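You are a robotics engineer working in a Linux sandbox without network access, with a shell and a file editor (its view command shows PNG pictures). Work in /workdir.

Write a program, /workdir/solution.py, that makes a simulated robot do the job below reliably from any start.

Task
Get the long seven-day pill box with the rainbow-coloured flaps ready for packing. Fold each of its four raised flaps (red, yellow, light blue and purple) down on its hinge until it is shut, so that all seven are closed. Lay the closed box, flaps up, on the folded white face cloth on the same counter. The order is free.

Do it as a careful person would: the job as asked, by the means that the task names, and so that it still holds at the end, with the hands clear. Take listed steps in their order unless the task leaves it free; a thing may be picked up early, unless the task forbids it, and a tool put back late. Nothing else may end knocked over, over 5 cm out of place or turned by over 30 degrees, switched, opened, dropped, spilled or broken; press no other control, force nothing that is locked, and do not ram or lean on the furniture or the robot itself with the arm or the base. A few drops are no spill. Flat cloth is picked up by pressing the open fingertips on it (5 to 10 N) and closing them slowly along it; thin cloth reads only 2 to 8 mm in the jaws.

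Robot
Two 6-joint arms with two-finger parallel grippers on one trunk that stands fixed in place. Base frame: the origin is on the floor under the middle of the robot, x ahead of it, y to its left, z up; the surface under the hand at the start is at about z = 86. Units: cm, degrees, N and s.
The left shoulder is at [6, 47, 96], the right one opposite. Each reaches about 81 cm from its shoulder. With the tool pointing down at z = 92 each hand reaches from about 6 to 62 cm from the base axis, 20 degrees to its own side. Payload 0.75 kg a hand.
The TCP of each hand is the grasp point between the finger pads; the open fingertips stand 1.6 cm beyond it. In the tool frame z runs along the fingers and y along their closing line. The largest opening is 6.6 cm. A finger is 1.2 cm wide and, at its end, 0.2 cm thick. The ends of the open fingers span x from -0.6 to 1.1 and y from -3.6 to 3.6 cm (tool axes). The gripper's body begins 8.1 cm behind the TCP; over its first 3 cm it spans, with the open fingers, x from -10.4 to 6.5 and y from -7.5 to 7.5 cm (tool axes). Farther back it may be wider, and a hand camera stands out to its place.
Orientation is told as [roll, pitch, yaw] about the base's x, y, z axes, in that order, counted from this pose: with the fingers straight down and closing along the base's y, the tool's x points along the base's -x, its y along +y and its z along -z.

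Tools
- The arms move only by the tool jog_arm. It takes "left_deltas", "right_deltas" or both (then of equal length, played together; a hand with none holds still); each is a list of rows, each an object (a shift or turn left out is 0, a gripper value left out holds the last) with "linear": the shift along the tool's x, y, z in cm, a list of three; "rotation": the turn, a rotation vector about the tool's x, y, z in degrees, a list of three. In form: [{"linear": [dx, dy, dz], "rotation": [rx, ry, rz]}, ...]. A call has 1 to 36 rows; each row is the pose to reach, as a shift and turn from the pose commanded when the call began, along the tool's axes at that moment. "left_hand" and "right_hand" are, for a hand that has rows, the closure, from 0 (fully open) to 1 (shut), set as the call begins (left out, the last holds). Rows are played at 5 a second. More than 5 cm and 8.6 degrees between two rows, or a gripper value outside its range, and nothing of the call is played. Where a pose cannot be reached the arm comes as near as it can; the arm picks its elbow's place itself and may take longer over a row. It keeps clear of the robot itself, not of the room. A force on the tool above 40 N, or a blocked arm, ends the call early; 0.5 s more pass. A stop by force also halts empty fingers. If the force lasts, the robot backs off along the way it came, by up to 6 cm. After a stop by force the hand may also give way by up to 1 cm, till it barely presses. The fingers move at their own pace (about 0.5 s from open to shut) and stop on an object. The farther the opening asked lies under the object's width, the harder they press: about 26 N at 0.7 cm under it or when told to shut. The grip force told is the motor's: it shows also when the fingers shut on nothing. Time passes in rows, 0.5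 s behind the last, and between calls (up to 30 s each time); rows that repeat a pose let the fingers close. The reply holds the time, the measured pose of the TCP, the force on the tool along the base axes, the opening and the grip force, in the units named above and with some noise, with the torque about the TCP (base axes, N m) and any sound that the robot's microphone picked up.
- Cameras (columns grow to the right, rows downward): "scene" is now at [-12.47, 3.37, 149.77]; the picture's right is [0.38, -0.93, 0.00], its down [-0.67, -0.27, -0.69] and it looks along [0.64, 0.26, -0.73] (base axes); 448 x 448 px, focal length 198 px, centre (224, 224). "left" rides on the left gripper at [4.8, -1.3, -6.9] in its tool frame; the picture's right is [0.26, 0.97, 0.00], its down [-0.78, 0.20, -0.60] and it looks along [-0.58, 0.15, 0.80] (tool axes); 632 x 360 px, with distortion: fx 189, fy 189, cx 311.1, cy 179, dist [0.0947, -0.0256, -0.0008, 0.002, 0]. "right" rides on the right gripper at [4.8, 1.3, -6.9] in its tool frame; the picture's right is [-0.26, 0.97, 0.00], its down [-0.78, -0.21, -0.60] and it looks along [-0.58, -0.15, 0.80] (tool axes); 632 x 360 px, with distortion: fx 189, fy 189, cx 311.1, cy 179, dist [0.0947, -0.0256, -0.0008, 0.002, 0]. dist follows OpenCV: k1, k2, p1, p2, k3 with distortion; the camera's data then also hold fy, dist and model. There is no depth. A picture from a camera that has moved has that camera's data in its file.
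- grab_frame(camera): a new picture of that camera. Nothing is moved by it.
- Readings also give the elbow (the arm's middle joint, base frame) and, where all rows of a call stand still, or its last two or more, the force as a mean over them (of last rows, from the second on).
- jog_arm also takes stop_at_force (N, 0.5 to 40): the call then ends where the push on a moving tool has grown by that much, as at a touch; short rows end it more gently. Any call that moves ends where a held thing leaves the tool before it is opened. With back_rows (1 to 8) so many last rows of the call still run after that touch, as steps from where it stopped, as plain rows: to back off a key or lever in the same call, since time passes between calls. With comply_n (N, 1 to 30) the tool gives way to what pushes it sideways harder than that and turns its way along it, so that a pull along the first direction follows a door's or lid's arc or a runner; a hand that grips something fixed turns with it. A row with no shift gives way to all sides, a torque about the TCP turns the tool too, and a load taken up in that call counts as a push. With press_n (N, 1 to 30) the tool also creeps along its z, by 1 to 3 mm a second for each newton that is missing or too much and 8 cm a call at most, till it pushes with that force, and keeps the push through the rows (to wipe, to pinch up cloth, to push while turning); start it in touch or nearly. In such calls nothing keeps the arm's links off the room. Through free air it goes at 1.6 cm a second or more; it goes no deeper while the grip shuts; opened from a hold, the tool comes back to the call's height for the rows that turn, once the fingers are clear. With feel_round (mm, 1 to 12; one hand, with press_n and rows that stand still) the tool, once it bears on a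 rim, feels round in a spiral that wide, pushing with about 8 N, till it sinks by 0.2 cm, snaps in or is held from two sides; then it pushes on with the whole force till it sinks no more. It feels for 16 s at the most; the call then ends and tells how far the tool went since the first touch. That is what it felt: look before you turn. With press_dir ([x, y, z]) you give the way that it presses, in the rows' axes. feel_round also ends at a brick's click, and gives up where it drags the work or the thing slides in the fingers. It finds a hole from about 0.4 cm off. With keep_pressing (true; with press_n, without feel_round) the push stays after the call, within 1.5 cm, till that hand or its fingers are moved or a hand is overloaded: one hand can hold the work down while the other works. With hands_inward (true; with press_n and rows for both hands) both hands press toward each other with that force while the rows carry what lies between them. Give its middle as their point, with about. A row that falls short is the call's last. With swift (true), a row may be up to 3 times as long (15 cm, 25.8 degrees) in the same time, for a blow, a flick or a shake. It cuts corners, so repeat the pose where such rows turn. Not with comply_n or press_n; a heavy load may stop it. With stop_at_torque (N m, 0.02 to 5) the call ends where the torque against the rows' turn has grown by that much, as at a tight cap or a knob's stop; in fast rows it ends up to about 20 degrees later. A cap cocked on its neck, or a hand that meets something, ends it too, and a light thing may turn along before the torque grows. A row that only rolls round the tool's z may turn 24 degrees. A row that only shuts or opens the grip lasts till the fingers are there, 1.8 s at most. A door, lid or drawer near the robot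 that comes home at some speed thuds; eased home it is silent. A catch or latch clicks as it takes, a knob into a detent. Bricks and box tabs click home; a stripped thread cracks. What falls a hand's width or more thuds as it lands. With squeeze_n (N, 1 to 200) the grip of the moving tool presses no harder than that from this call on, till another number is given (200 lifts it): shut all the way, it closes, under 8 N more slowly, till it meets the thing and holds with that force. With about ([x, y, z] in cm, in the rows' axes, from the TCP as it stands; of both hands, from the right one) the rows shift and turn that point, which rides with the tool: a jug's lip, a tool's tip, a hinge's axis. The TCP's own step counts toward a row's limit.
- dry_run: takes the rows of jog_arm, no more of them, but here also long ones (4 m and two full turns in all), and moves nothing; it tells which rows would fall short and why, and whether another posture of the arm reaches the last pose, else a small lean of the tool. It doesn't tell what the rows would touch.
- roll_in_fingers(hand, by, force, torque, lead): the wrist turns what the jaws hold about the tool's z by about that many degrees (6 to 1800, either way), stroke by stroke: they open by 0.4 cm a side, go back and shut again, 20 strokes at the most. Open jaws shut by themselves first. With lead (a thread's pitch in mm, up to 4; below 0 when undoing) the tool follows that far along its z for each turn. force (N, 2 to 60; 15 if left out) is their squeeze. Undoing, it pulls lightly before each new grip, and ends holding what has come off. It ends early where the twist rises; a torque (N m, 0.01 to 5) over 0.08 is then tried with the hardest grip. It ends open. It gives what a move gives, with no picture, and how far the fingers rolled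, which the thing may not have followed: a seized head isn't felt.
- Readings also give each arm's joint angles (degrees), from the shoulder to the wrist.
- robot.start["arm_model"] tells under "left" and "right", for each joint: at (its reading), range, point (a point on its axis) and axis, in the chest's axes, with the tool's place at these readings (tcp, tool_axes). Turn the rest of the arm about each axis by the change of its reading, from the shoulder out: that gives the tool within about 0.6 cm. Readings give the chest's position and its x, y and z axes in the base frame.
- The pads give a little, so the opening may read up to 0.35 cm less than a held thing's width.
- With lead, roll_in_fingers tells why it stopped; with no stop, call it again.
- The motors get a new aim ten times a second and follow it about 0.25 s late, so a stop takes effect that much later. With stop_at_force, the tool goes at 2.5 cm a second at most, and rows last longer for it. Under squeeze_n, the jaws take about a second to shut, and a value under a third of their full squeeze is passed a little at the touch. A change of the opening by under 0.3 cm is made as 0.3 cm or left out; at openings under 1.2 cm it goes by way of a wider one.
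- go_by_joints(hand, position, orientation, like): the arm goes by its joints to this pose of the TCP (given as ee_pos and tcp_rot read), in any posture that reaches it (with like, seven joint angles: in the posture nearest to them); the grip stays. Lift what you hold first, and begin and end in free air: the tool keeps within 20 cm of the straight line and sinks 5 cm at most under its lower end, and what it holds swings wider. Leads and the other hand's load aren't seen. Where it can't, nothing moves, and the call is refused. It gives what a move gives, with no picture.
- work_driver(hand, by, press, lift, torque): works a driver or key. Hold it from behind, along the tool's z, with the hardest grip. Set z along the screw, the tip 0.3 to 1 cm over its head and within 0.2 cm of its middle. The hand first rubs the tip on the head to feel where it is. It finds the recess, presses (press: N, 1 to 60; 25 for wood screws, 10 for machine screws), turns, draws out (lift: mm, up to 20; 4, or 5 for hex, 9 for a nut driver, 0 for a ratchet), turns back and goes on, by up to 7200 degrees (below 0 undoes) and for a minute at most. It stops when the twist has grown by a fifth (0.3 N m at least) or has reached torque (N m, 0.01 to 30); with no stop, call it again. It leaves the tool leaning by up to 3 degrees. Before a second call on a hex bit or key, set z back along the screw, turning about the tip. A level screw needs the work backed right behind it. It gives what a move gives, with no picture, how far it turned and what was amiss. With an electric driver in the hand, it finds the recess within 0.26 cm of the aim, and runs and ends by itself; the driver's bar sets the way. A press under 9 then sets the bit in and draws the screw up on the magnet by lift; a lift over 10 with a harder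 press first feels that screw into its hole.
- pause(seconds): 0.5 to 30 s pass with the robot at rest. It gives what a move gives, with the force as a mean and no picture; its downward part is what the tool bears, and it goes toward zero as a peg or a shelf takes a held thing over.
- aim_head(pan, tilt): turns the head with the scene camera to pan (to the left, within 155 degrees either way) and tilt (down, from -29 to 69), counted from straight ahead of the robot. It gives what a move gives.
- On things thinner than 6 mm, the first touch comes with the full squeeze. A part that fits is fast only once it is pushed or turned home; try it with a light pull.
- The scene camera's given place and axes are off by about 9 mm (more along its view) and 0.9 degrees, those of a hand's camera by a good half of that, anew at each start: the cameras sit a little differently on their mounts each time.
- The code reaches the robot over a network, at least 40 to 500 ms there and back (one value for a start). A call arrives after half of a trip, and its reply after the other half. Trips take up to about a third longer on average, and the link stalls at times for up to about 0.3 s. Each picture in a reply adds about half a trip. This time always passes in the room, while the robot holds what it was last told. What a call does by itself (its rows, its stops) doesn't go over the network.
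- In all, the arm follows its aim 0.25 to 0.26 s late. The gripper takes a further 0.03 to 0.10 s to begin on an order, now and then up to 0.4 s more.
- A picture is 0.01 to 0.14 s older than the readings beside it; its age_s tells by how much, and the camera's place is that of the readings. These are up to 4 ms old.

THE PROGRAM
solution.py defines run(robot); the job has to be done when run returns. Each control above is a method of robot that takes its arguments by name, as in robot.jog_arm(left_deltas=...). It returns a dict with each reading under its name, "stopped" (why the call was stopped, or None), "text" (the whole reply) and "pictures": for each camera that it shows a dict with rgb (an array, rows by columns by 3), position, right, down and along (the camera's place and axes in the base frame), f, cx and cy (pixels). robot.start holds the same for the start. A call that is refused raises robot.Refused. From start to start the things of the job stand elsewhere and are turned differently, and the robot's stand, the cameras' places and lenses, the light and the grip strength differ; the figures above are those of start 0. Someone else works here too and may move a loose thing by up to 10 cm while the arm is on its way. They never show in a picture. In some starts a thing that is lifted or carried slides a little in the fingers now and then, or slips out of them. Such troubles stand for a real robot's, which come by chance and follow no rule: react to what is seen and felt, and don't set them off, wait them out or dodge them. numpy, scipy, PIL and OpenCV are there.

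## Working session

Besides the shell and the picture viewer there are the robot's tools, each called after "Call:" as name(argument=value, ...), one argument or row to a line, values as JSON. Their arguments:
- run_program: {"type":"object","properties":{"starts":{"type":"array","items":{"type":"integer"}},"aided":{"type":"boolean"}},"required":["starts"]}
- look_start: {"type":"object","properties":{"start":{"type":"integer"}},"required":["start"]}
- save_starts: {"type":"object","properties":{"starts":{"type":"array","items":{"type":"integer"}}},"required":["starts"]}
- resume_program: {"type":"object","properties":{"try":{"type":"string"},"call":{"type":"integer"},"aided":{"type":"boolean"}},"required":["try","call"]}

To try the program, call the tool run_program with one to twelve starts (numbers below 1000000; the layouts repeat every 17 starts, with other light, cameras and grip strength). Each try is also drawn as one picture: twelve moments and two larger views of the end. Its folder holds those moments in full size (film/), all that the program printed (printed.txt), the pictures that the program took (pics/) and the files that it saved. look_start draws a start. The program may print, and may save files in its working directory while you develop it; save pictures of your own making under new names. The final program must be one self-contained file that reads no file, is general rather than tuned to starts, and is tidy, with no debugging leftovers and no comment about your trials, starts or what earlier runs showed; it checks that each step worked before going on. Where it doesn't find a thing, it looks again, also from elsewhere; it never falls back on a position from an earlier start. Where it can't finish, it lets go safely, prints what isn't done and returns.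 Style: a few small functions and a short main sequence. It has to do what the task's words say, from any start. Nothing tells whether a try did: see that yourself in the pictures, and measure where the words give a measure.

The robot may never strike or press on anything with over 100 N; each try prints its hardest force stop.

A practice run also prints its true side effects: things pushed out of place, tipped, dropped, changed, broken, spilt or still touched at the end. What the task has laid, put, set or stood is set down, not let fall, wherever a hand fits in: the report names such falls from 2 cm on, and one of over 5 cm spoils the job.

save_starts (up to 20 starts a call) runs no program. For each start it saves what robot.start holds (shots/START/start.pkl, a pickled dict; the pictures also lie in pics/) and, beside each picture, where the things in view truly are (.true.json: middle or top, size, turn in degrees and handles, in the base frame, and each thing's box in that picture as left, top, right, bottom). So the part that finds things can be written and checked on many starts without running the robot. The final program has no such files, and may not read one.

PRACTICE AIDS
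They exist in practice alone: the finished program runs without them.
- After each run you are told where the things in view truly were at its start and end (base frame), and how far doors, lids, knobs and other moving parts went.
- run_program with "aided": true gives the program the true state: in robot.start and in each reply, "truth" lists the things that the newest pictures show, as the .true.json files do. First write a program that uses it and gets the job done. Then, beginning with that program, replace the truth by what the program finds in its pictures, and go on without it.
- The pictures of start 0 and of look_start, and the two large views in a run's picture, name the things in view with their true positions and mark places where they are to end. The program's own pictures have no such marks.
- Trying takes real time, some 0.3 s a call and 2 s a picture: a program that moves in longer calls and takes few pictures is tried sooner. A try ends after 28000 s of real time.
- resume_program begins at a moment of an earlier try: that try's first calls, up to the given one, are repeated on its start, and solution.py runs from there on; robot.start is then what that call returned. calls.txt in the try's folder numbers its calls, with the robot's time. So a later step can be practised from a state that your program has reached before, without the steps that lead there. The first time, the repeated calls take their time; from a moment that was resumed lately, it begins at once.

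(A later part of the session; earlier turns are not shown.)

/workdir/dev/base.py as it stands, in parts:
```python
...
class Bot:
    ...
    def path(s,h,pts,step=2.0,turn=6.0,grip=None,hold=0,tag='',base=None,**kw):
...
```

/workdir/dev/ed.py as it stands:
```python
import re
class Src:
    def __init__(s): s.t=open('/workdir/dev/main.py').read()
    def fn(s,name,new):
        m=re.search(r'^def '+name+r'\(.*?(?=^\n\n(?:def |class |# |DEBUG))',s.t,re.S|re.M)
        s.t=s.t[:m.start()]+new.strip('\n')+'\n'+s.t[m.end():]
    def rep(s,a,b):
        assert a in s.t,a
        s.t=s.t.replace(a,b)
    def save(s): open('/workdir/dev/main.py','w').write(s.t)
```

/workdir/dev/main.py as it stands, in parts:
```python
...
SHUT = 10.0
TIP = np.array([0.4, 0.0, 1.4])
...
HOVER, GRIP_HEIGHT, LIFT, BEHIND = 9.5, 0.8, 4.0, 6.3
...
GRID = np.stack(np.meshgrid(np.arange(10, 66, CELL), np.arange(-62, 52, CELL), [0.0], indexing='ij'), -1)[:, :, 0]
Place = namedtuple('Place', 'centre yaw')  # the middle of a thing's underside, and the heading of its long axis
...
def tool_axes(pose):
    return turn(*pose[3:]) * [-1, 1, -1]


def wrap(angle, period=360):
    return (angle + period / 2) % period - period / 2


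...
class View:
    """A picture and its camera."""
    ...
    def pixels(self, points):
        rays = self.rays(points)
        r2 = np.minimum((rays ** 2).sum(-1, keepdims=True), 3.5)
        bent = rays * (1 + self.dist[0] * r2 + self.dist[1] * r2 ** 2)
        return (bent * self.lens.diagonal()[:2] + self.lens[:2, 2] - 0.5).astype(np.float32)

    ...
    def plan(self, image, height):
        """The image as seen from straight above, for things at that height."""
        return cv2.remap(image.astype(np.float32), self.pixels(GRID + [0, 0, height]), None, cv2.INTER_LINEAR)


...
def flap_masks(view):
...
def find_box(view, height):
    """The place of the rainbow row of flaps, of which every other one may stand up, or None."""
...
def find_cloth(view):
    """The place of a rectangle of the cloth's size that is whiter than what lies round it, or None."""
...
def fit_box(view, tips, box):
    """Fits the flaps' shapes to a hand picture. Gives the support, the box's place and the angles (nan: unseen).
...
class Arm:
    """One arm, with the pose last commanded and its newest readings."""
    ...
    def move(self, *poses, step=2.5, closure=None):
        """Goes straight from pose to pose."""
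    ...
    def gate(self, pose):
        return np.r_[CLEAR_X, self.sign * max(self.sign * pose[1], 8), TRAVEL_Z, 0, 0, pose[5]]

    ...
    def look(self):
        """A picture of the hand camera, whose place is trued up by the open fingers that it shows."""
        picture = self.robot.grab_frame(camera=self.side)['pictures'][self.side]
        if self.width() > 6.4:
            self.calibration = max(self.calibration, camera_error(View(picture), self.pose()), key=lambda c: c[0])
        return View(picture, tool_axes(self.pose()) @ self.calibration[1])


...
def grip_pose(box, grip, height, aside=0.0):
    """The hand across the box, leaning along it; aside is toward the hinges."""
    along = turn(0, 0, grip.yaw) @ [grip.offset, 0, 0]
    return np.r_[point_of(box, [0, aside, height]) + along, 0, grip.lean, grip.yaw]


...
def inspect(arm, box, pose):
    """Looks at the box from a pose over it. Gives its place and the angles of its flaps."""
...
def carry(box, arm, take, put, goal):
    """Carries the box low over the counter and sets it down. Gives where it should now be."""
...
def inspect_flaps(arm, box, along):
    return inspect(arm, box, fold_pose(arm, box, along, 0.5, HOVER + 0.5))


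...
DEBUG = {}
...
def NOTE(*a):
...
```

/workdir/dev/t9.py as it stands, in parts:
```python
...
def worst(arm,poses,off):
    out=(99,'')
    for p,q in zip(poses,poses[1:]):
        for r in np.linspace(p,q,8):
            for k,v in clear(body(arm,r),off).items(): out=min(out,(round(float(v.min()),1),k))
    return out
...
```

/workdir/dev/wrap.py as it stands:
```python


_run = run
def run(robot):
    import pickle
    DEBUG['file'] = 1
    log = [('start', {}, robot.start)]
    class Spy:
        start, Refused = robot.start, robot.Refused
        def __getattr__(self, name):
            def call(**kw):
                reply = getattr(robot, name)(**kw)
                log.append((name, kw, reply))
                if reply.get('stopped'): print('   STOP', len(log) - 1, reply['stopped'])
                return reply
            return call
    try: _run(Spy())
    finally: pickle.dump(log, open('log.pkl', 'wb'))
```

Call:
run_program(
  starts=[4,1],
  aided=true,
)

```text
start 4: the program ran to its end; ended at 176 s after 75 calls; force stops 0; side effects: none; picture: runs/006_start4/film.png
truly, at the start (base frame, cm): Monday lid of the pill box middle [43.3, -0.7, 90.5], turned to 100.0 degrees (shut 0.0, open 125.0); Wednesday lid of the pill box middle [41.5, -5.6, 90.5], turned to 100.0 degrees (shut 0.0, open 125.0); Friday lid of the pill box middle [39.7, -10.4, 90.5], turned to 100.0 degrees (shut 0.0, open 125.0); Sunday lid of the pill box middle [37.9, -15.3, 90.5], turned to 100.0 degrees (shut 0.0, open 125.0); pill box middle [38.2, -7.1, 87.1], turned -111.0 degrees; face cloth middle [35.0, 18.6, 86.6], its own corners [[22.8, 24.7, 86.3], [22.9, 24.3, 86.9], [47.0, 24.0, 86.9], [46.9, 24.5, 86.3]], 52% lying open; Tuesday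 lid of the pill box middle [39.9, -2.2, 88.4], turned to -0.0 degrees (shut 0.0, open 125.0); Thursday lid of the pill box middle [38.1, -7.1, 88.4], turned to -0.0 degrees (shut 0.0, open 125.0); hot towel cabinet switch middle [44.8, 23.0, 89.4], turned to -7.0 degrees (shut -7.0, open 7.0); kettle switch middle [52.3, 2.8, 89.8], turned to 0.0 degrees (shut 0.0, open 14.0); Saturday lid of the pill box middle [36.3, -11.9, 88.4], turned to -0.0 degrees (shut 0.0, open 125.0); kettle lid middle [62.1, 8.0, 107.5], turned to -0.0 degrees (shut 0.0, open 82.0); kettle middle [62.0, 5.2, 97.4], turned -90.0 degrees; vitamin tablet middle [45.9, -24.3, 86.8], turned -90.0 degrees; vitamin tablet middle [45.9, -26.7, 86.8], turned -90.0 degrees; electric toothbrush middle [47.0, -35.5, 96.7], turned -90.0 degrees
truly, at the end (base frame, cm): Monday lid of the pill box middle [25.5, 18.5, 89.5], turned to -0.0 degrees (shut 0.0, open 125.0); Wednesday lid of the pill box middle [30.7, 18.6, 89.4], turned to -0.0 degrees (shut 0.0, open 125.0); Friday lid of the pill box middle [35.9, 18.7, 89.4], turned to -0.0 degrees (shut 0.0, open 125.0); Sunday lid of the pill box middle [41.1, 18.8, 89.4], turned to -0.0 degrees (shut 0.0, open 125.0); pill box middle [33.3, 18.7, 88.1], turned 1.0 degrees; face cloth middle [35.0, 18.6, 86.5], its own corners [[22.8, 24.7, 86.3], [22.9, 24.2, 86.9], [47.0, 24.0, 86.9], [46.9, 24.5, 86.3]], 52% lying open; hot towel cabinet door middle [44.7, 37.9, 105.9], turned to 0.0 degrees (shut 0.0, open 110.0); Tuesday lid of the pill box middle [28.1, 18.5, 89.5], turned to -0.0 degrees (shut 0.0, open 125.0); electric toothbrush button middle [45.6, -35.5, 97.6], slid to -0.0 (shut 0.0, open 0.3); Thursday lid of the pill box middle [33.3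, 18.6, 89.4], turned to -0.0 degrees (shut 0.0, open 125.0); electric toothbrush middle [47.0, -35.5, 96.7], turned -90.0 degrees; Saturday lid of the pill box middle [38.5, 18.8, 89.4], turned to -0.0 degrees (shut 0.0, open 125.0); face cleansing brush button middle [46.0, -48.5, 89.3], slid to -0.0 (shut 0.0, open 0.3); vitamin tablet middle [45.9, -26.7, 86.8], turned -90.0 degrees; vitamin tablet middle [45.9, -24.3, 86.8], turned -90.0 degrees; face cleansing brush middle [46.0, -51.5, 87.5], turned -90.0 degrees
truly, parts that move: Monday lid of the pill box turns from 0 (shut) to 125 (open) degrees: 100 at the start, -0 to 100 on the way, -0 at the end; Wednesday lid of the pill box turns from 0 (shut) to 125 (open) degrees: 100 at the start, -0 to 100 on the way, -0 at the end; Friday lid of the pill box turns from 0 (shut) to 125 (open) degrees: 100 at the start, -0 to 100 on the way, -0 at the end; Sunday lid of the pill box turns from 0 (shut) to 125 (open) degrees: 100 at the start, -0 to 100 on the way, -0 at the end; Tuesday lid of the pill box turns from 0 (shut) to 125 (open) degrees: -0 at the start, -0 to -0 on the way, -0 at the end; Thursday lid of the pill box turns from 0 (shut) to 125 (open) degrees: -0 at the start, -0 to -0 on the way, -0 at the end; hot towel cabinet switch turns from -7 (shut) to 7 (open) degrees: -7 at the start, -7 to -7 on the way, -7 at the end; kettle switch turns from 0 (shut) to 14 (open) degrees: 0 at the start, 0 to 0 on the way, 0 at the end
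All seven flaps are shut and the box lies on the cloth.

start 1: the program ran to its end; ended at 170 s after 78 calls; force stops 0; side effects: none; picture: runs/006_start1/film.png
truly, at the start (base frame, cm): Monday lid of the pill box middle [50.5, 5.7, 90.5], turned to 100.0 degrees (shut 0.0, open 125.0); Wednesday lid of the pill box middle [45.5, 4.5, 90.5], turned to 100.0 degrees (shut 0.0, open 125.0); Friday lid of the pill box middle [40.4, 3.2, 90.5], turned to 100.0 degrees (shut 0.0, open 125.0); Sunday lid of the pill box middle [35.4, 1.9, 90.5], turned to 100.0 degrees (shut 0.0, open 125.0); pill box middle [42.3, 6.3, 87.1], turned -166.0 degrees; face cloth middle [35.0, 18.6, 86.6], its own corners [[22.9, 24.7, 86.3], [23.0, 24.2, 86.9], [47.0, 24.0, 86.9], [46.9, 24.4, 86.3]], 52% lying open; Saturday lid of the pill box middle [37.2, 5.1, 88.4], turned to -0.0 degrees (shut 0.0, open 125.0); Thursday lid of the pill box middle [42.3, 6.4, 88.4], turned to -0.0 degrees (shut 0.0, open 125.0); hot towel cabinet switch middle [44.8, 23.0, 89.4], turned to -7.0 degrees (shut -7.0, open 7.0); vitamin tablet middle [33.2, -16.6, 86.8], turned -90.0 degrees; vitamin tablet middle [35.3, -17.8, 86.8], turned -90.0 degrees; tablet dish middle [34.0, -17.8, 86.8], turned -90.0 degrees; vitamin tablet middle [33.2, -19.0, 86.8], turned -90.0 degrees; Tuesday lid of the pill box middle [47.3, 7.7, 88.4], turned to -0.0 degrees (shut 0.0, open 125.0); kettle switch middle [52.3, 2.7, 89.8], turned to 0.0 degrees (shut 0.0, open 14.0); hot towel cabinet door middle [44.7, 37.9, 105.9], turned to -0.0 degrees (shut 0.0, open 110.0)
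truly, at the end (base frame, cm): Monday lid of the pill box middle [41.1, 18.6, 89.4], turned to -0.0 degrees (shut 0.0, open 125.0); Wednesday lid of the pill box middle [35.9, 18.5, 89.4], turned to -0.0 degrees (shut 0.0, open 125.0); Friday lid of the pill box middle [30.7, 18.4, 89.4], turned to -0.0 degrees (shut 0.0, open 125.0); Sunday lid of the pill box middle [25.5, 18.3, 89.5], turned to -0.0 degrees (shut 0.0, open 125.0); pill box middle [33.3, 18.3, 88.1], turned -179.0 degrees; face cloth middle [35.1, 18.3, 86.5], its own corners [[22.9, 24.3, 86.3], [23.0, 23.8, 86.9], [47.0, 23.7, 86.9], [47.0, 24.2, 86.3]], 52% lying open; hot towel cabinet door middle [44.7, 37.9, 105.9], turned to -0.0 degrees (shut 0.0, open 110.0); electric toothbrush button middle [45.6, -35.5, 97.6], slid to -0.0 (shut 0.0, open 0.3); Saturday lid of the pill box middle [28.1, 18.3, 89.5], turned to -0.0 degrees (shut 0.0, open 125.0); Thursday lid of the pill box middle [33.3, 18.4, 89.4], turned to -0.0 degrees (shut 0.0, open 125.0); vitamin tablet middle [33.2, -19.0, 86.8], turned -90.0 degrees; electric toothbrush middle [47.0, -35.5, 96.7], turned -90.0 degrees; tablet dish middle [34.0, -17.8, 86.8], turned -90.0 degrees; vitamin tablet middle [33.2, -16.6, 86.8], turned -90.0 degrees; vitamin tablet middle [35.3, -17.8, 86.8], turned -90.0 degrees; Tuesday lid of the pill box middle [38.5, 18.5, 89.4], turned to -0.0 degrees (shut 0.0, open 125.0)
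truly, parts that move: Monday lid of the pill box turns from 0 (shut) to 125 (open) degrees: 100 at the start, -0 to 100 on the way, -0 at the end; Wednesday lid of the pill box turns from 0 (shut) to 125 (open) degrees: 100 at the start, -0 to 100 on the way, -0 at the end; Friday lid of the pill box turns from 0 (shut) to 125 (open) degrees: 100 at the start, -0 to 100 on the way, -0 at the end; Sunday lid of the pill box turns from 0 (shut) to 125 (open) degrees: 100 at the start, -0 to 100 on the way, -0 at the end; Saturday lid of the pill box turns from 0 (shut) to 125 (open) degrees: -0 at the start, -0 to -0 on the way, -0 at the end; Thursday lid of the pill box turns from 0 (shut) to 125 (open) degrees: -0 at the start, -0 to -0 on the way, -0 at the end; hot towel cabinet switch turns from -7 (shut) to 7 (open) degrees: -7 at the start, -7 to -7 on the way, -7 at the end; Tuesday lid of the pill box turns from 0 (shut) to 125 (open) degrees: -0 at the start, -0 to -0 on the way, -0 at the end
All seven flaps are shut and the box lies on the cloth.
```

Call:
save_starts(
  starts=[1000,1001,1002,1003,1004,1005,1006,1007,1008,1009,1010,1011,1012,1013,1014,1015,1016,1017,1018,1019],
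)

```text
shots/1000: start.pkl, pics/000_scene.true.json, pics/000_right.true.json, pics/000_left.true.json
shots/1001: start.pkl, pics/000_scene.true.json, pics/000_right.true.json, pics/000_left.true.json
shots/1002: start.pkl, pics/000_scene.true.json, pics/000_right.true.json, pics/000_left.true.json
shots/1003: start.pkl, pics/000_scene.true.json, pics/000_right.true.json, pics/000_left.true.json
shots/1004: start.pkl, pics/000_scene.true.json, pics/000_right.true.json, pics/000_left.true.json
shots/1005: start.pkl, pics/000_scene.true.json, pics/000_right.true.json, pics/000_left.true.json
shots/1006: start.pkl, pics/000_scene.true.json, pics/000_right.true.json, pics/000_left.true.json
shots/1007: start.pkl, pics/000_scene.true.json, pics/000_right.true.json, pics/000_left.true.json
shots/1008: start.pkl, pics/000_scene.true.json, pics/000_right.true.json, pics/000_left.true.json
shots/1009: start.pkl, pics/000_scene.true.json, pics/000_right.true.json, pics/000_left.true.json
shots/1010: start.pkl, pics/000_scene.true.json, pics/000_right.true.json, pics/000_left.true.json
shots/1011: start.pkl, pics/000_scene.true.json, pics/000_right.true.json, pics/000_left.true.json
shots/1012: start.pkl, pics/000_scene.true.json, pics/000_right.true.json, pics/000_left.true.json
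shots/1013: start.pkl, pics/000_scene.true.json, pics/000_right.true.json, pics/000_left.true.json
shots/1014: start.pkl, pics/000_scene.true.json, pics/000_right.true.json, pics/000_left.true.json
shots/1015: start.pkl, pics/000_scene.true.json, pics/000_right.true.json, pics/000_left.true.json
shots/1016: start.pkl, pics/000_scene.true.json, pics/000_right.true.json, pics/000_left.true.json
shots/1017: start.pkl, pics/000_scene.true.json, pics/000_right.true.json, pics/000_left.true.json
shots/1018: start.pkl, pics/000_scene.true.json, pics/000_right.true.json, pics/000_left.true.json
shots/1019: start.pkl, pics/000_scene.true.json, pics/000_right.true.json, pics/000_left.true.json
```

```bash
cd /workdir && cat runs/006_start4/notes.txt runs/006_start1/notes.txt | cut -c1-140; ls shots | wc -l
```

```text
survey (39.0,-7.0,86.0|-111) (35.5,19.0,87.0|-1) 4.3 1.9
plan right G(69,0,0) G(180,0,0) (35.0,-2.0,86.0|0)
inspect (38.7,-7.1,85.8|-107) [ 98.   0. 100.   0.  98.   2.  nan] [312 312] 3.7
survey (34.5,-2.0,86.0|-5) (35.0,19.0,87.0|-1) 3.4 1.9
inspect (34.4,-2.2,85.9|-7) [100.   0.  82.   0.  86.   0.  nan] [324 324] 3.2
inspect (34.6,-2.3,86.0|-7) [100.   0.  82.   0.  nan  nan  nan] [276 276] 2.2
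pressed 0 [-7.7 -0.7  3. ] [-2.   0.  11.3]
inspect (34.4,-1.9,85.9|-8) [ 0.  0. 82.  0. 84.  0. nan] [331 331] 3.3
pressed 2 [-2.5 -0.7  3. ] [-1.5 -0.6 11.4]
inspect (34.3,-1.6,86.0|-9) [  0.   0.   0.   0.  86.   0. 100.] [361 361] 3.5
pressed 4 [ 2.7 -0.7  2.8] [-0.3 -2.  10.4]
inspect (34.3,-1.5,85.9|-9) [  0.   0.   2.   0.   0.   0. 102.] [369 369] 3.7
pressed 6 [ 8.  -0.7  2.9] [ 2.8 -4.2 11.2]
inspect (34.1,-1.5,86.0|-9) [ 2.  0.  0.  0.  0.  0. nan] [465 465] 3.6
survey (34.5,-1.0,86.0|-6) (35.5,19.0,87.0|-1) 4.1 1.9
plan left G(-186,20,2.6) G(-181,20,2.6) (34.0,19.0,87.0|-1)
inspect (34.1,-1.3,86.1|-9) [ 0.  0.  4.  2.  0.  0. nan] [370 370] 3.8
inspect (33.9,18.8,87.3|-1) [0. 0. 2. 0. 0. 0. 0.] [490 490] 4.2
survey (34.0,19.5,87.0|0) (35.0,19.0,87.0|-1) 3.9 1.8
survey (43.5,5.5,86.0|-168) (35.5,18.5,87.0|1) 3.3 1.8
plan left G(-168,20,2.6) G(-180,20,2.6) (35.0,0.0,86.0|0)
inspect (41.5,5.5,85.9|-165) [100.   0. 100.   0. 100.   0.  98.] [393 393] 4.2
survey (34.5,0.0,86.0|-180) (35.5,18.5,87.0|1) 2.5 1.7
inspect (34.4,-1.2,85.6|-185) [100.   0. 100.   2.  88.   0.  94.] [349 348] 3.5
inspect (34.7,-1.7,85.6|-186) [ nan  nan 104.   0.  88.   2.  94.] [250 250] 2.4
pressed 6 [ 7.8 -0.9  3. ] [-0.6  1.9 12.2]
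inspect (34.7,-1.5,85.6|-184) [ nan   0. 100.   0.  88.   0.   0.] [360 358] 3.6
pressed 4 [ 2.5 -0.8  2.9] [ 0.5  2.1 10.2]
inspect (34.4,-1.1,85.7|-182) [102.   4. 102.   0.   0.   0.   0.] [427 427] 4.0
pressed 2 [-2.7 -0.8  2.9] [0.5 2.3 9.7]
inspect (34.2,-1.6,85.9|-178) [100.   6.   0.   0.   2.   0.   0.] [411 411] 4.2
pressed 0 [-7.9 -0.7  2.7] [3.2 3.3 9.7]
inspect (34.1,-3.0,85.6|-180) [0. 0. 2. 2. 0. 0. 0.] [455 455] 4.3
survey (34.5,-1.5,86.0|-173) (35.5,18.5,87.0|1) 3.9 1.7
plan left G(-173,20,2.6) G(-179,20,2.6) (34.0,18.5,87.0|1)
inspect (32.7,-1.8,85.8|-172) [0. 0. 6. 4. 0. 0. 0.] [393 393] 4.2
inspect (32.2,17.6,86.9|-178) [0. 0. 0. 2. 8. 0. 0.] [468 468] 4.2
survey (34.0,18.5,87.0|-179) (35.5,18.0,87.0|-1) 3.6 1.7
37
```

View /workdir/runs/006_start1/film.png

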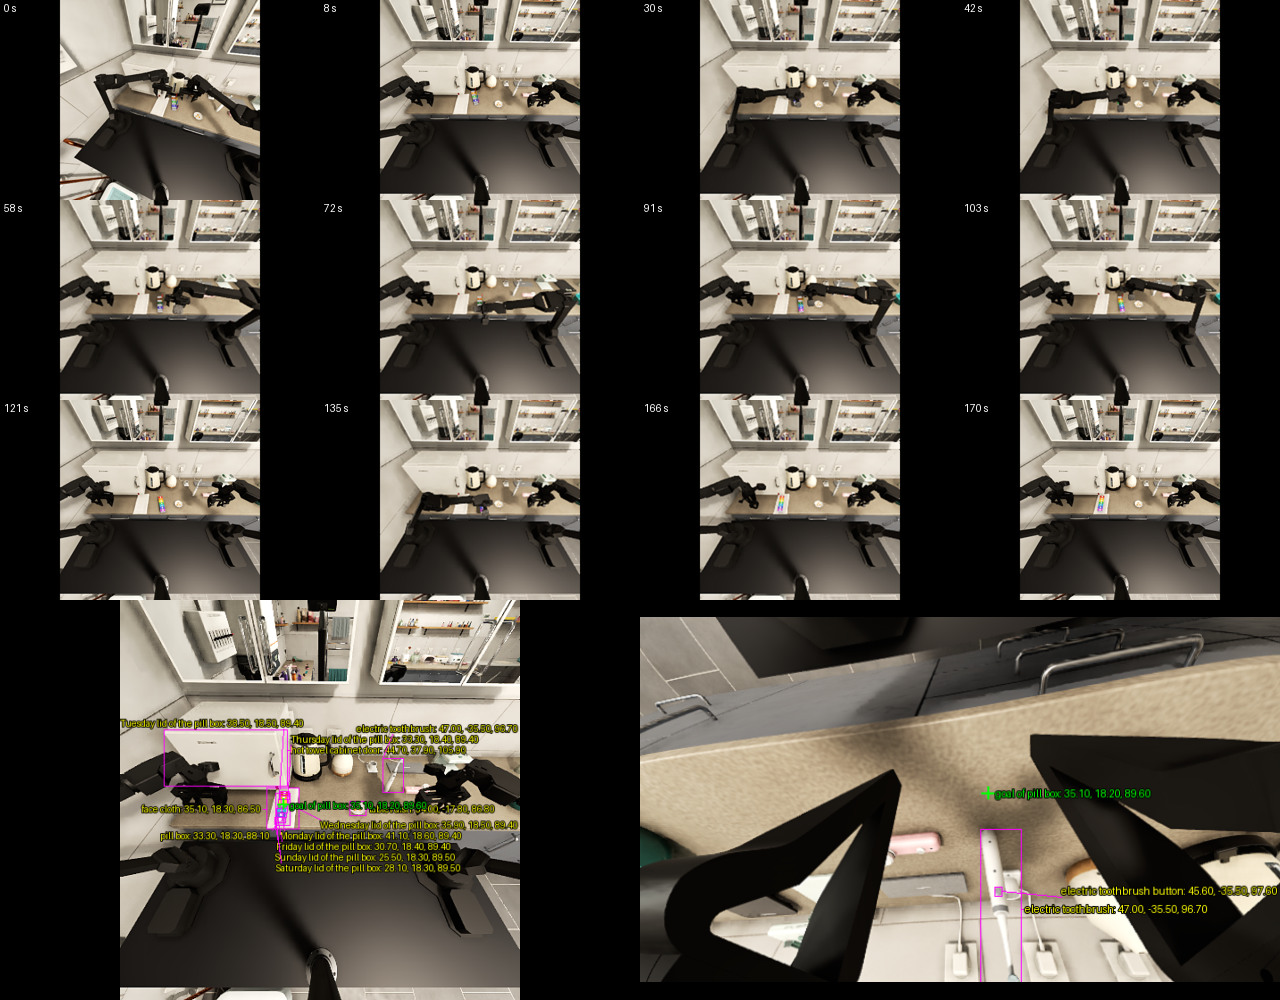

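```bash
cd /workdir && cat > dev/t12.py <<'EOF'
import sys,pickle,json,time; sys.path.insert(0,'/workdir/dev')
from main import *
class R: pass
crops=[]
COL=[(255,0,0),(255,128,0),(255,255,0),(0,255,0),(0,200,255),(0,0,255),(200,0,255)]
for s in [15,12]+list(range(1000,1020)):
    d=pickle.load(open(f'shots/{s}/start.pkl','rb')); T={t['name']:t for t in json.load(open(f'shots/{s}/pics/000_scene.true.json'))['things']}
    r=R(); r.start=d; arms=[Arm(r,'left'),Arm(r,'right')]
    v=View(d['pictures']['scene']); tb=Place(np.r_[T['pill box']['centre'][:2],86],T['pill box']['yaw']); b=find_box(v,86); sc=DEBUG['box']
    c=find_cloth(v)
    out=[s,s%17,sc,*((b.centre[:2]-tb.centre[:2],wrap(b.yaw-tb.yaw)) if b else ('none',)),'cloth',DEBUG['cloth'],c.centre[:2]-T['face cloth']['centre'][:2] if c else '-','cal %.2f %.2f'%(arms[0].calibration[0],arms[1].calibration[0])]
    best=None
    for a in arms:
        w=View(d['pictures'][a.side],tool_axes(a.aim)@a.calibration[1]); hb=find_box(w,86)
        if hb:
            f=fit_box(w,a.aim[:3],hb)
            if best is None or f[0]>best[0]: best=f
    if best: out+=['hand',best[1].centre-tb.centre,best[2]]
    NOTE(*out)
    u=v.pixels(tb.centre+[0,0,2]).astype(int); m=np.zeros_like(v.rgb)
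    for k,mk in zip(COL,flap_masks(v)): m[mk]=k
    crops.append(np.vstack([cv2.resize(im[u[1]-28:u[1]+28,u[0]-28:u[0]+28],None,fx=3,fy=3,interpolation=cv2.INTER_NEAREST) for im in (v.rgb,m)]))
cv2.imwrite('/tmp/a.png',np.vstack([np.hstack(crops[:11]),np.hstack(crops[11:])])[...,::-1])
EOF
python3 dev/t12.py
```

```text
15 15 2.0 [ 0.5 -0.6] 0.0 cloth 2.0 [ 0.5 -0.6] cal 0.78 0.85 hand [0.1 0.3 0.4] [ nan   0. 102.   0. 102.   0.  nan]
12 12 2.5 [-0.5 -0.6] 3.0 cloth 1.8 [-2.  -1.1] cal 0.80 0.79 hand [0.2 0.3 0.3] [ nan  nan  nan   2. 100.   0. 102.]
1000 14 2.3 [ 1.9 -0.2] 1.0 cloth 2.1 [ 2.  -0.1] cal 0.80 0.83 hand [1.  0.8 0.6] [ nan   0. 100.   0. 100.   0. 100.]
1001 15 2.2 [-1.  -1.6] -1.0 cloth 1.9 [-1.5 -1.6] cal 0.87 0.87 hand [0.2 0.4 0. ] [ nan   0. 100.   0. 100.  nan  nan]
1002 16 3.4 [ 0.6 -0.7] -1.0 cloth 2.1 [ 0.5 -1.1] cal 0.83 0.87 hand [-0.5  0.1 -0.2] [102.   0. 100.   0. 100.   0.  nan]
1003 0 4.4 [1.8 0. ] 0.0 cloth 1.9 [ 0.5 -0.1] cal 0.86 0.86 hand [ 0.6 -0.   0.2] [ nan  nan  nan  nan  nan  nan 102.]
1004 1 3.7 [1.7 1.2] -1.0 cloth 1.8 [1.  1.4] cal 0.86 0.89 hand [-0.5 -0.2  0.4] [ nan  nan  nan  nan  nan   0. 100.]
1005 2 2.9 [ 0.5 -0.1] -2.0 cloth 1.6 [ 0.  -0.1] cal 0.82 0.88 hand [ 0.  -0.2  0.6] [ nan   0.  nan   0. 100.   0. 100.]
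1006 3 3.8 [ 1.5 -1.5] 0.0 cloth 2.0 [ 0.5 -1.1] cal 0.85 0.88 hand [ 0.1  1.1 -0.6] [ nan  nan 102.   0. 100.   0. 102.]
1007 4 4.3 [-1.2  1.1] -2.0 cloth 2.0 [-1.5  0.9] cal 0.89 0.80 hand [-0.8 -0.2  0.1] [100.   0. 102.   0. 100.   0. 100.]
1008 5 4.0 [-0.2  1.1] -3.0 cloth 1.9 [0.  0.4] cal 0.85 0.81 hand [-0.2 -0.7  0.2] [100.   0. 102.   0. 102.   0. 102.]
1009 6 3.8 [ 0.7 -1.5] 0.0 cloth 1.8 [ 0.  -1.6] cal 0.76 0.72 hand [0.  0.4 0.7] [100.   0. 100.   0. 100.   0. 100.]
1010 7 3.2 [-0.1  0.2] 0.0 cloth 2.1 [-0.5 -1.1] cal 0.87 0.72 hand [-0.6  0.5  0.5] [ nan  nan  nan   0. 100.   0. 100.]
1011 8 4.1 [0.7 0.2] -2.0 cloth 1.8 [0.  0.4] cal 0.78 0.82 hand [ 0.9  0.3 -0. ] [ nan  nan  nan   0. 102.   0. 100.]
1012 9 2.7 [ 1.4 -0.7] 1.0 cloth 1.6 [ 0.5 -0.1] cal 0.87 0.80 hand [-1.8  0.2 -0.1] [ nan   0.  98.   0. 100.   0. 100.]
1013 10 4.0 [ 1.2 -0.3] 0.0 cloth 2.0 [ 0.5 -0.6] cal 0.86 0.74 hand [ 0.2 -0.2  0.4] [100.   0. 100.   0. 100.  nan  nan]
1014 11 2.9 [-0.2  0.3] -2.0 cloth 1.7 [-0.5  0.9] cal 0.86 0.87 hand [ 0.   0.3 -0. ] [ nan  nan  nan  nan 100.   0. 100.]
1015 12 2.5 [ 0.5 -2.1] 2.0 cloth 2.0 [-0.5 -2.1] cal 0.81 0.79 hand [-0.3  0.3  0.3] [ nan  nan  nan   0. 100.   0. 100.]
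1016 13 4.0 [-0.1 -0.4] 1.0 cloth 1.7 [-0.5 -0.6] cal 0.85 0.85 hand [-1.5  0.4 -0. ] [100.   0. 102.   0. 102.   2. 100.]
1017 14 3.8 [ 1.9 -1.2] 1.0 cloth 2.0 [ 0.5 -0.6] cal 0.91 0.87 hand [-0.   0.1  0.8] [ 98.   2. 100.   0. 100.   0.  nan]
1018 15 2.3 [1.  0.4] 0.0 cloth 1.6 [0.5 0.9] cal 0.83 0.78 hand [-0.8 -0.1  0.2] [ nan   0. 100.   0. 100.   0. 100.]
1019 16 3.7 [ 0.6 -0.7] -1.0 cloth 2.0 [ 0.5 -0.1] cal 0.84 0.89 hand [-0.2  0.  -0.1] [102.   0. 102.   0. 100.   0.  nan]
```

View /tmp/a.png

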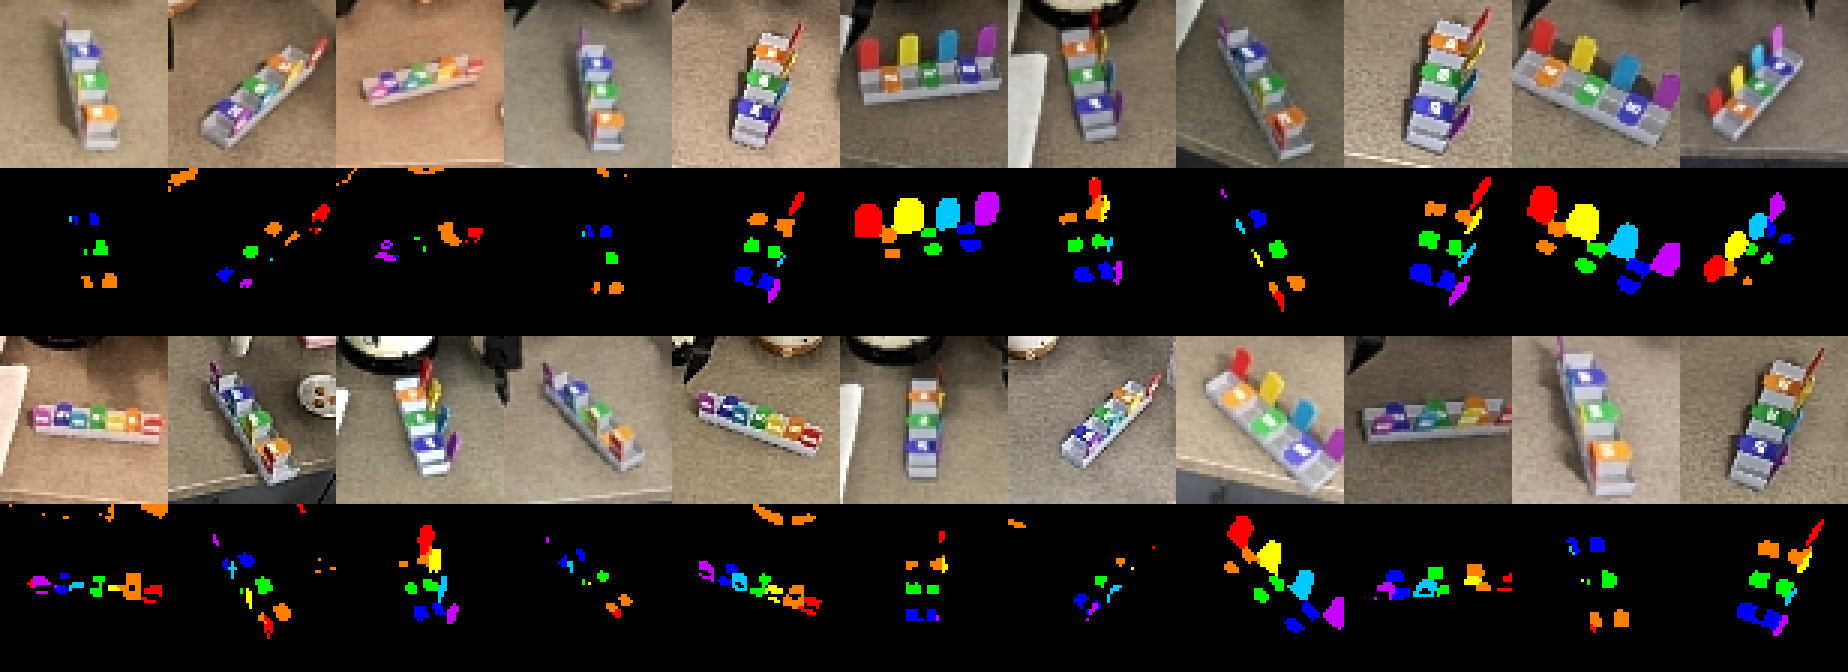

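```bash
cd /workdir && cat > dev/t13.py <<'EOF'
import sys,pickle,json,time; sys.path.insert(0,'/workdir/dev')
from main import *
np.set_printoptions(precision=2)
rows={c:[] for c in ('scene','left','right')}; worst=[]
for s in list(range(17))+list(range(1000,1020)):
    d=pickle.load(open(f'shots/{s}/start.pkl','rb'))
    for c in rows:
        v=View(d['pictures'][c]); L=np.log(v.rgb.astype(np.float32)+1); m=v.rgb.max(2)>70
        a=np.median((L-L[...,1:2])[m],0)
        mid=(np.abs(GRID[...,:2]-[38,-10])<[10,25]).all(-1); P=v.plan(v.rgb,86)[mid]; P=np.log(P[P.max(1)>50]+1); b=np.median(P-P[:,1:2],0)
        fm=flap_masks(v); rows[c].append([a[0],a[2],b[0],b[2],np.exp(np.median(P[:,1]))]); worst.append((np.mean(fm[0]|fm[1]|fm[2]),s,c))
for c in rows: print(c,'\n',np.percentile(rows[c],[0,10,50,90,100],axis=0))
worst.sort(reverse=True); print([(round(w,3),s,c) for w,s,c in worst[:10]])
COL=[(255,0,0),(255,128,0),(255,255,0),(0,255,0),(0,200,255),(0,0,255),(200,0,255)]
ims=[]
for w,s,c in [w for w in worst if w[2]!='scene'][:4]:
    v=View(pickle.load(open(f'shots/{s}/start.pkl','rb'))['pictures'][c]); m=np.zeros_like(v.rgb)
    for k,mk in zip(COL,flap_masks(v)): m[mk]=k
    ims.append(np.vstack([v.rgb,m]))
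cv2.imwrite('/tmp/a.png',cv2.resize(np.hstack(ims)[...,::-1],None,fx=.7,fy=.7,interpolation=cv2.INTER_AREA))
EOF
python3 dev/t13.py
```

```text
scene 
 [[ -0.05  -0.13   0.    -0.26  90.7 ]
 [ -0.01  -0.1    0.06  -0.24 100.75]
 [  0.03  -0.05   0.1   -0.17 131.87]
 [  0.09  -0.01   0.17  -0.1  158.04]
 [  0.19   0.03   0.25  -0.07 170.23]]
left 
 [[ -0.01  -0.26   0.03  -0.3   75.3 ]
 [  0.03  -0.21   0.06  -0.23 102.39]
 [  0.09  -0.16   0.11  -0.19 127.84]
 [  0.14  -0.07   0.15  -0.11 157.01]
 [  0.2   -0.02   0.21  -0.08 170.48]]
right 
 [[ -0.01  -0.24   0.01  -0.26  96.24]
 [  0.01  -0.21   0.04  -0.23 109.2 ]
 [  0.09  -0.15   0.11  -0.19 127.53]
 [  0.14  -0.06   0.16  -0.1  164.07]
 [  0.17  -0.05   0.19  -0.08 194.23]]
[(np.float64(0.022), 5, 'right'), (np.float64(0.017), 1002, 'left'), (np.float64(0.017), 9, 'left'), (np.float64(0.017), 1007, 'right'), (np.float64(0.016), 1008, 'right'), (np.float64(0.015), 1019, 'left'), (np.float64(0.011), 1013, 'left'), (np.float64(0.011), 2, 'right'), (np.float64(0.01), 15, 'left'), (np.float64(0.01), 1013, 'right')]
```

View /tmp/a.png

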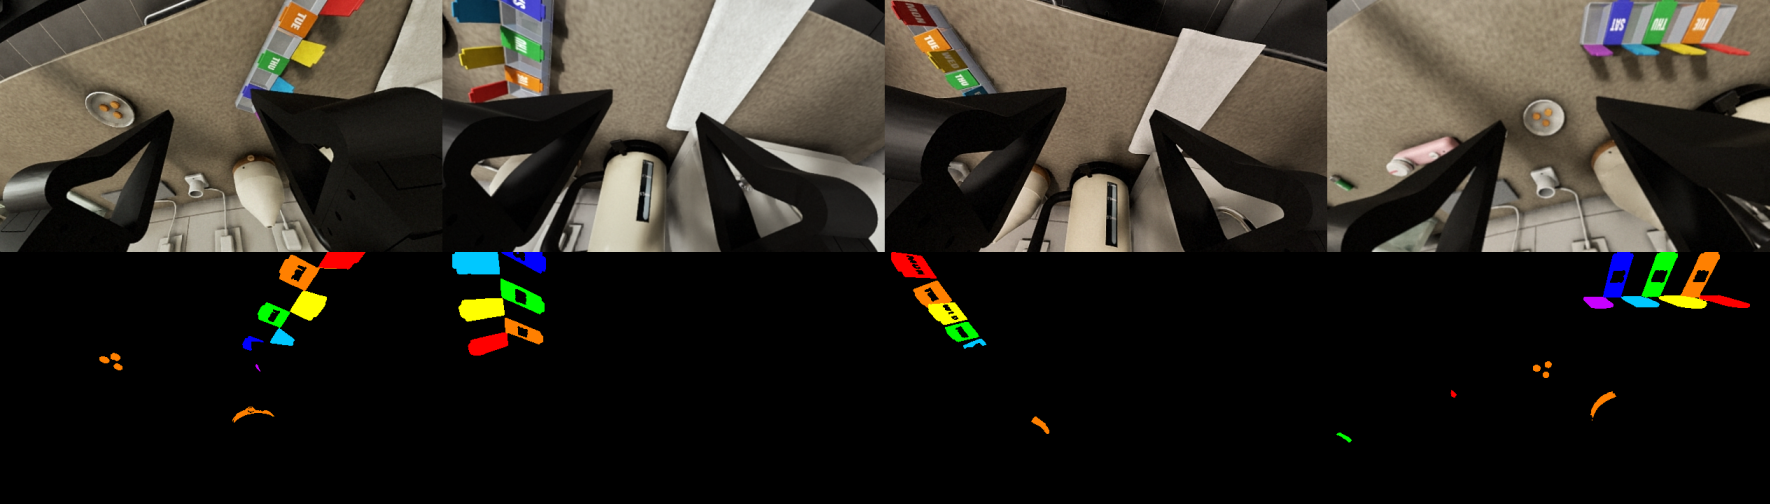

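```bash
cd /workdir && python3 - <<'EOF'
import sys; sys.path.insert(0,'dev')
from ed import Src
s=Src()
s.fn('lay_on_cloth','''
def lay_on_cloth(box, plan):
    """Carries the box to the cloth and tells whether its flaps are still shut; one that seems up gets a second look."""
    box = carry(box, *plan)
    angles = np.full(7, np.nan)
    for aside in (0.0, 2.0):
        pose = grip_pose(box, plan.put._replace(lean=30), HOVER + 1.5) - [0, aside, 0, 0, 0, 0]
        angles = np.fmin(angles, inspect(plan.arm, box, pose)[1])
        if not (angles > SHUT).any():
            return True
    return False
''')
s.rep("inspect_flaps(arm, box, -1.5 * ahead)","inspect_flaps(arm, box, 2.0 * ahead)")
s.rep("""            self.move(self.gate(self.aim), parked, step=3.5, closure=0.0)
""","""            self.move(self.gate(self.aim), parked, step=3.5, closure=0.0)
            NOTE('parked', self.side, self.pose() - parked)
            # Rows count from the last command, which a stop leaves unknown; this move names it outright.
            self.readings = self.robot.go_by_joints(
                hand=self.side, position=(parked[:3] - tool_axes(parked) @ TIP).tolist(), orientation=[0, 0, 0],
                like=self.readings[self.side + '_joint angles'])
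            NOTE('synced', self.side, self.pose() - parked)
""")
s.save()
EOF
cat dev/main.py dev/wrap.py > solution.py
cat > dev/n.sh <<'EOF'
#!/bin/bash
for d in "$@"; do echo "== $d"; grep -v '^parked\|^synced\|^pressed' runs/$d/notes.txt | cut -c1-120; done
EOF
chmod +x dev/n.sh
```

```text
(no output)
```

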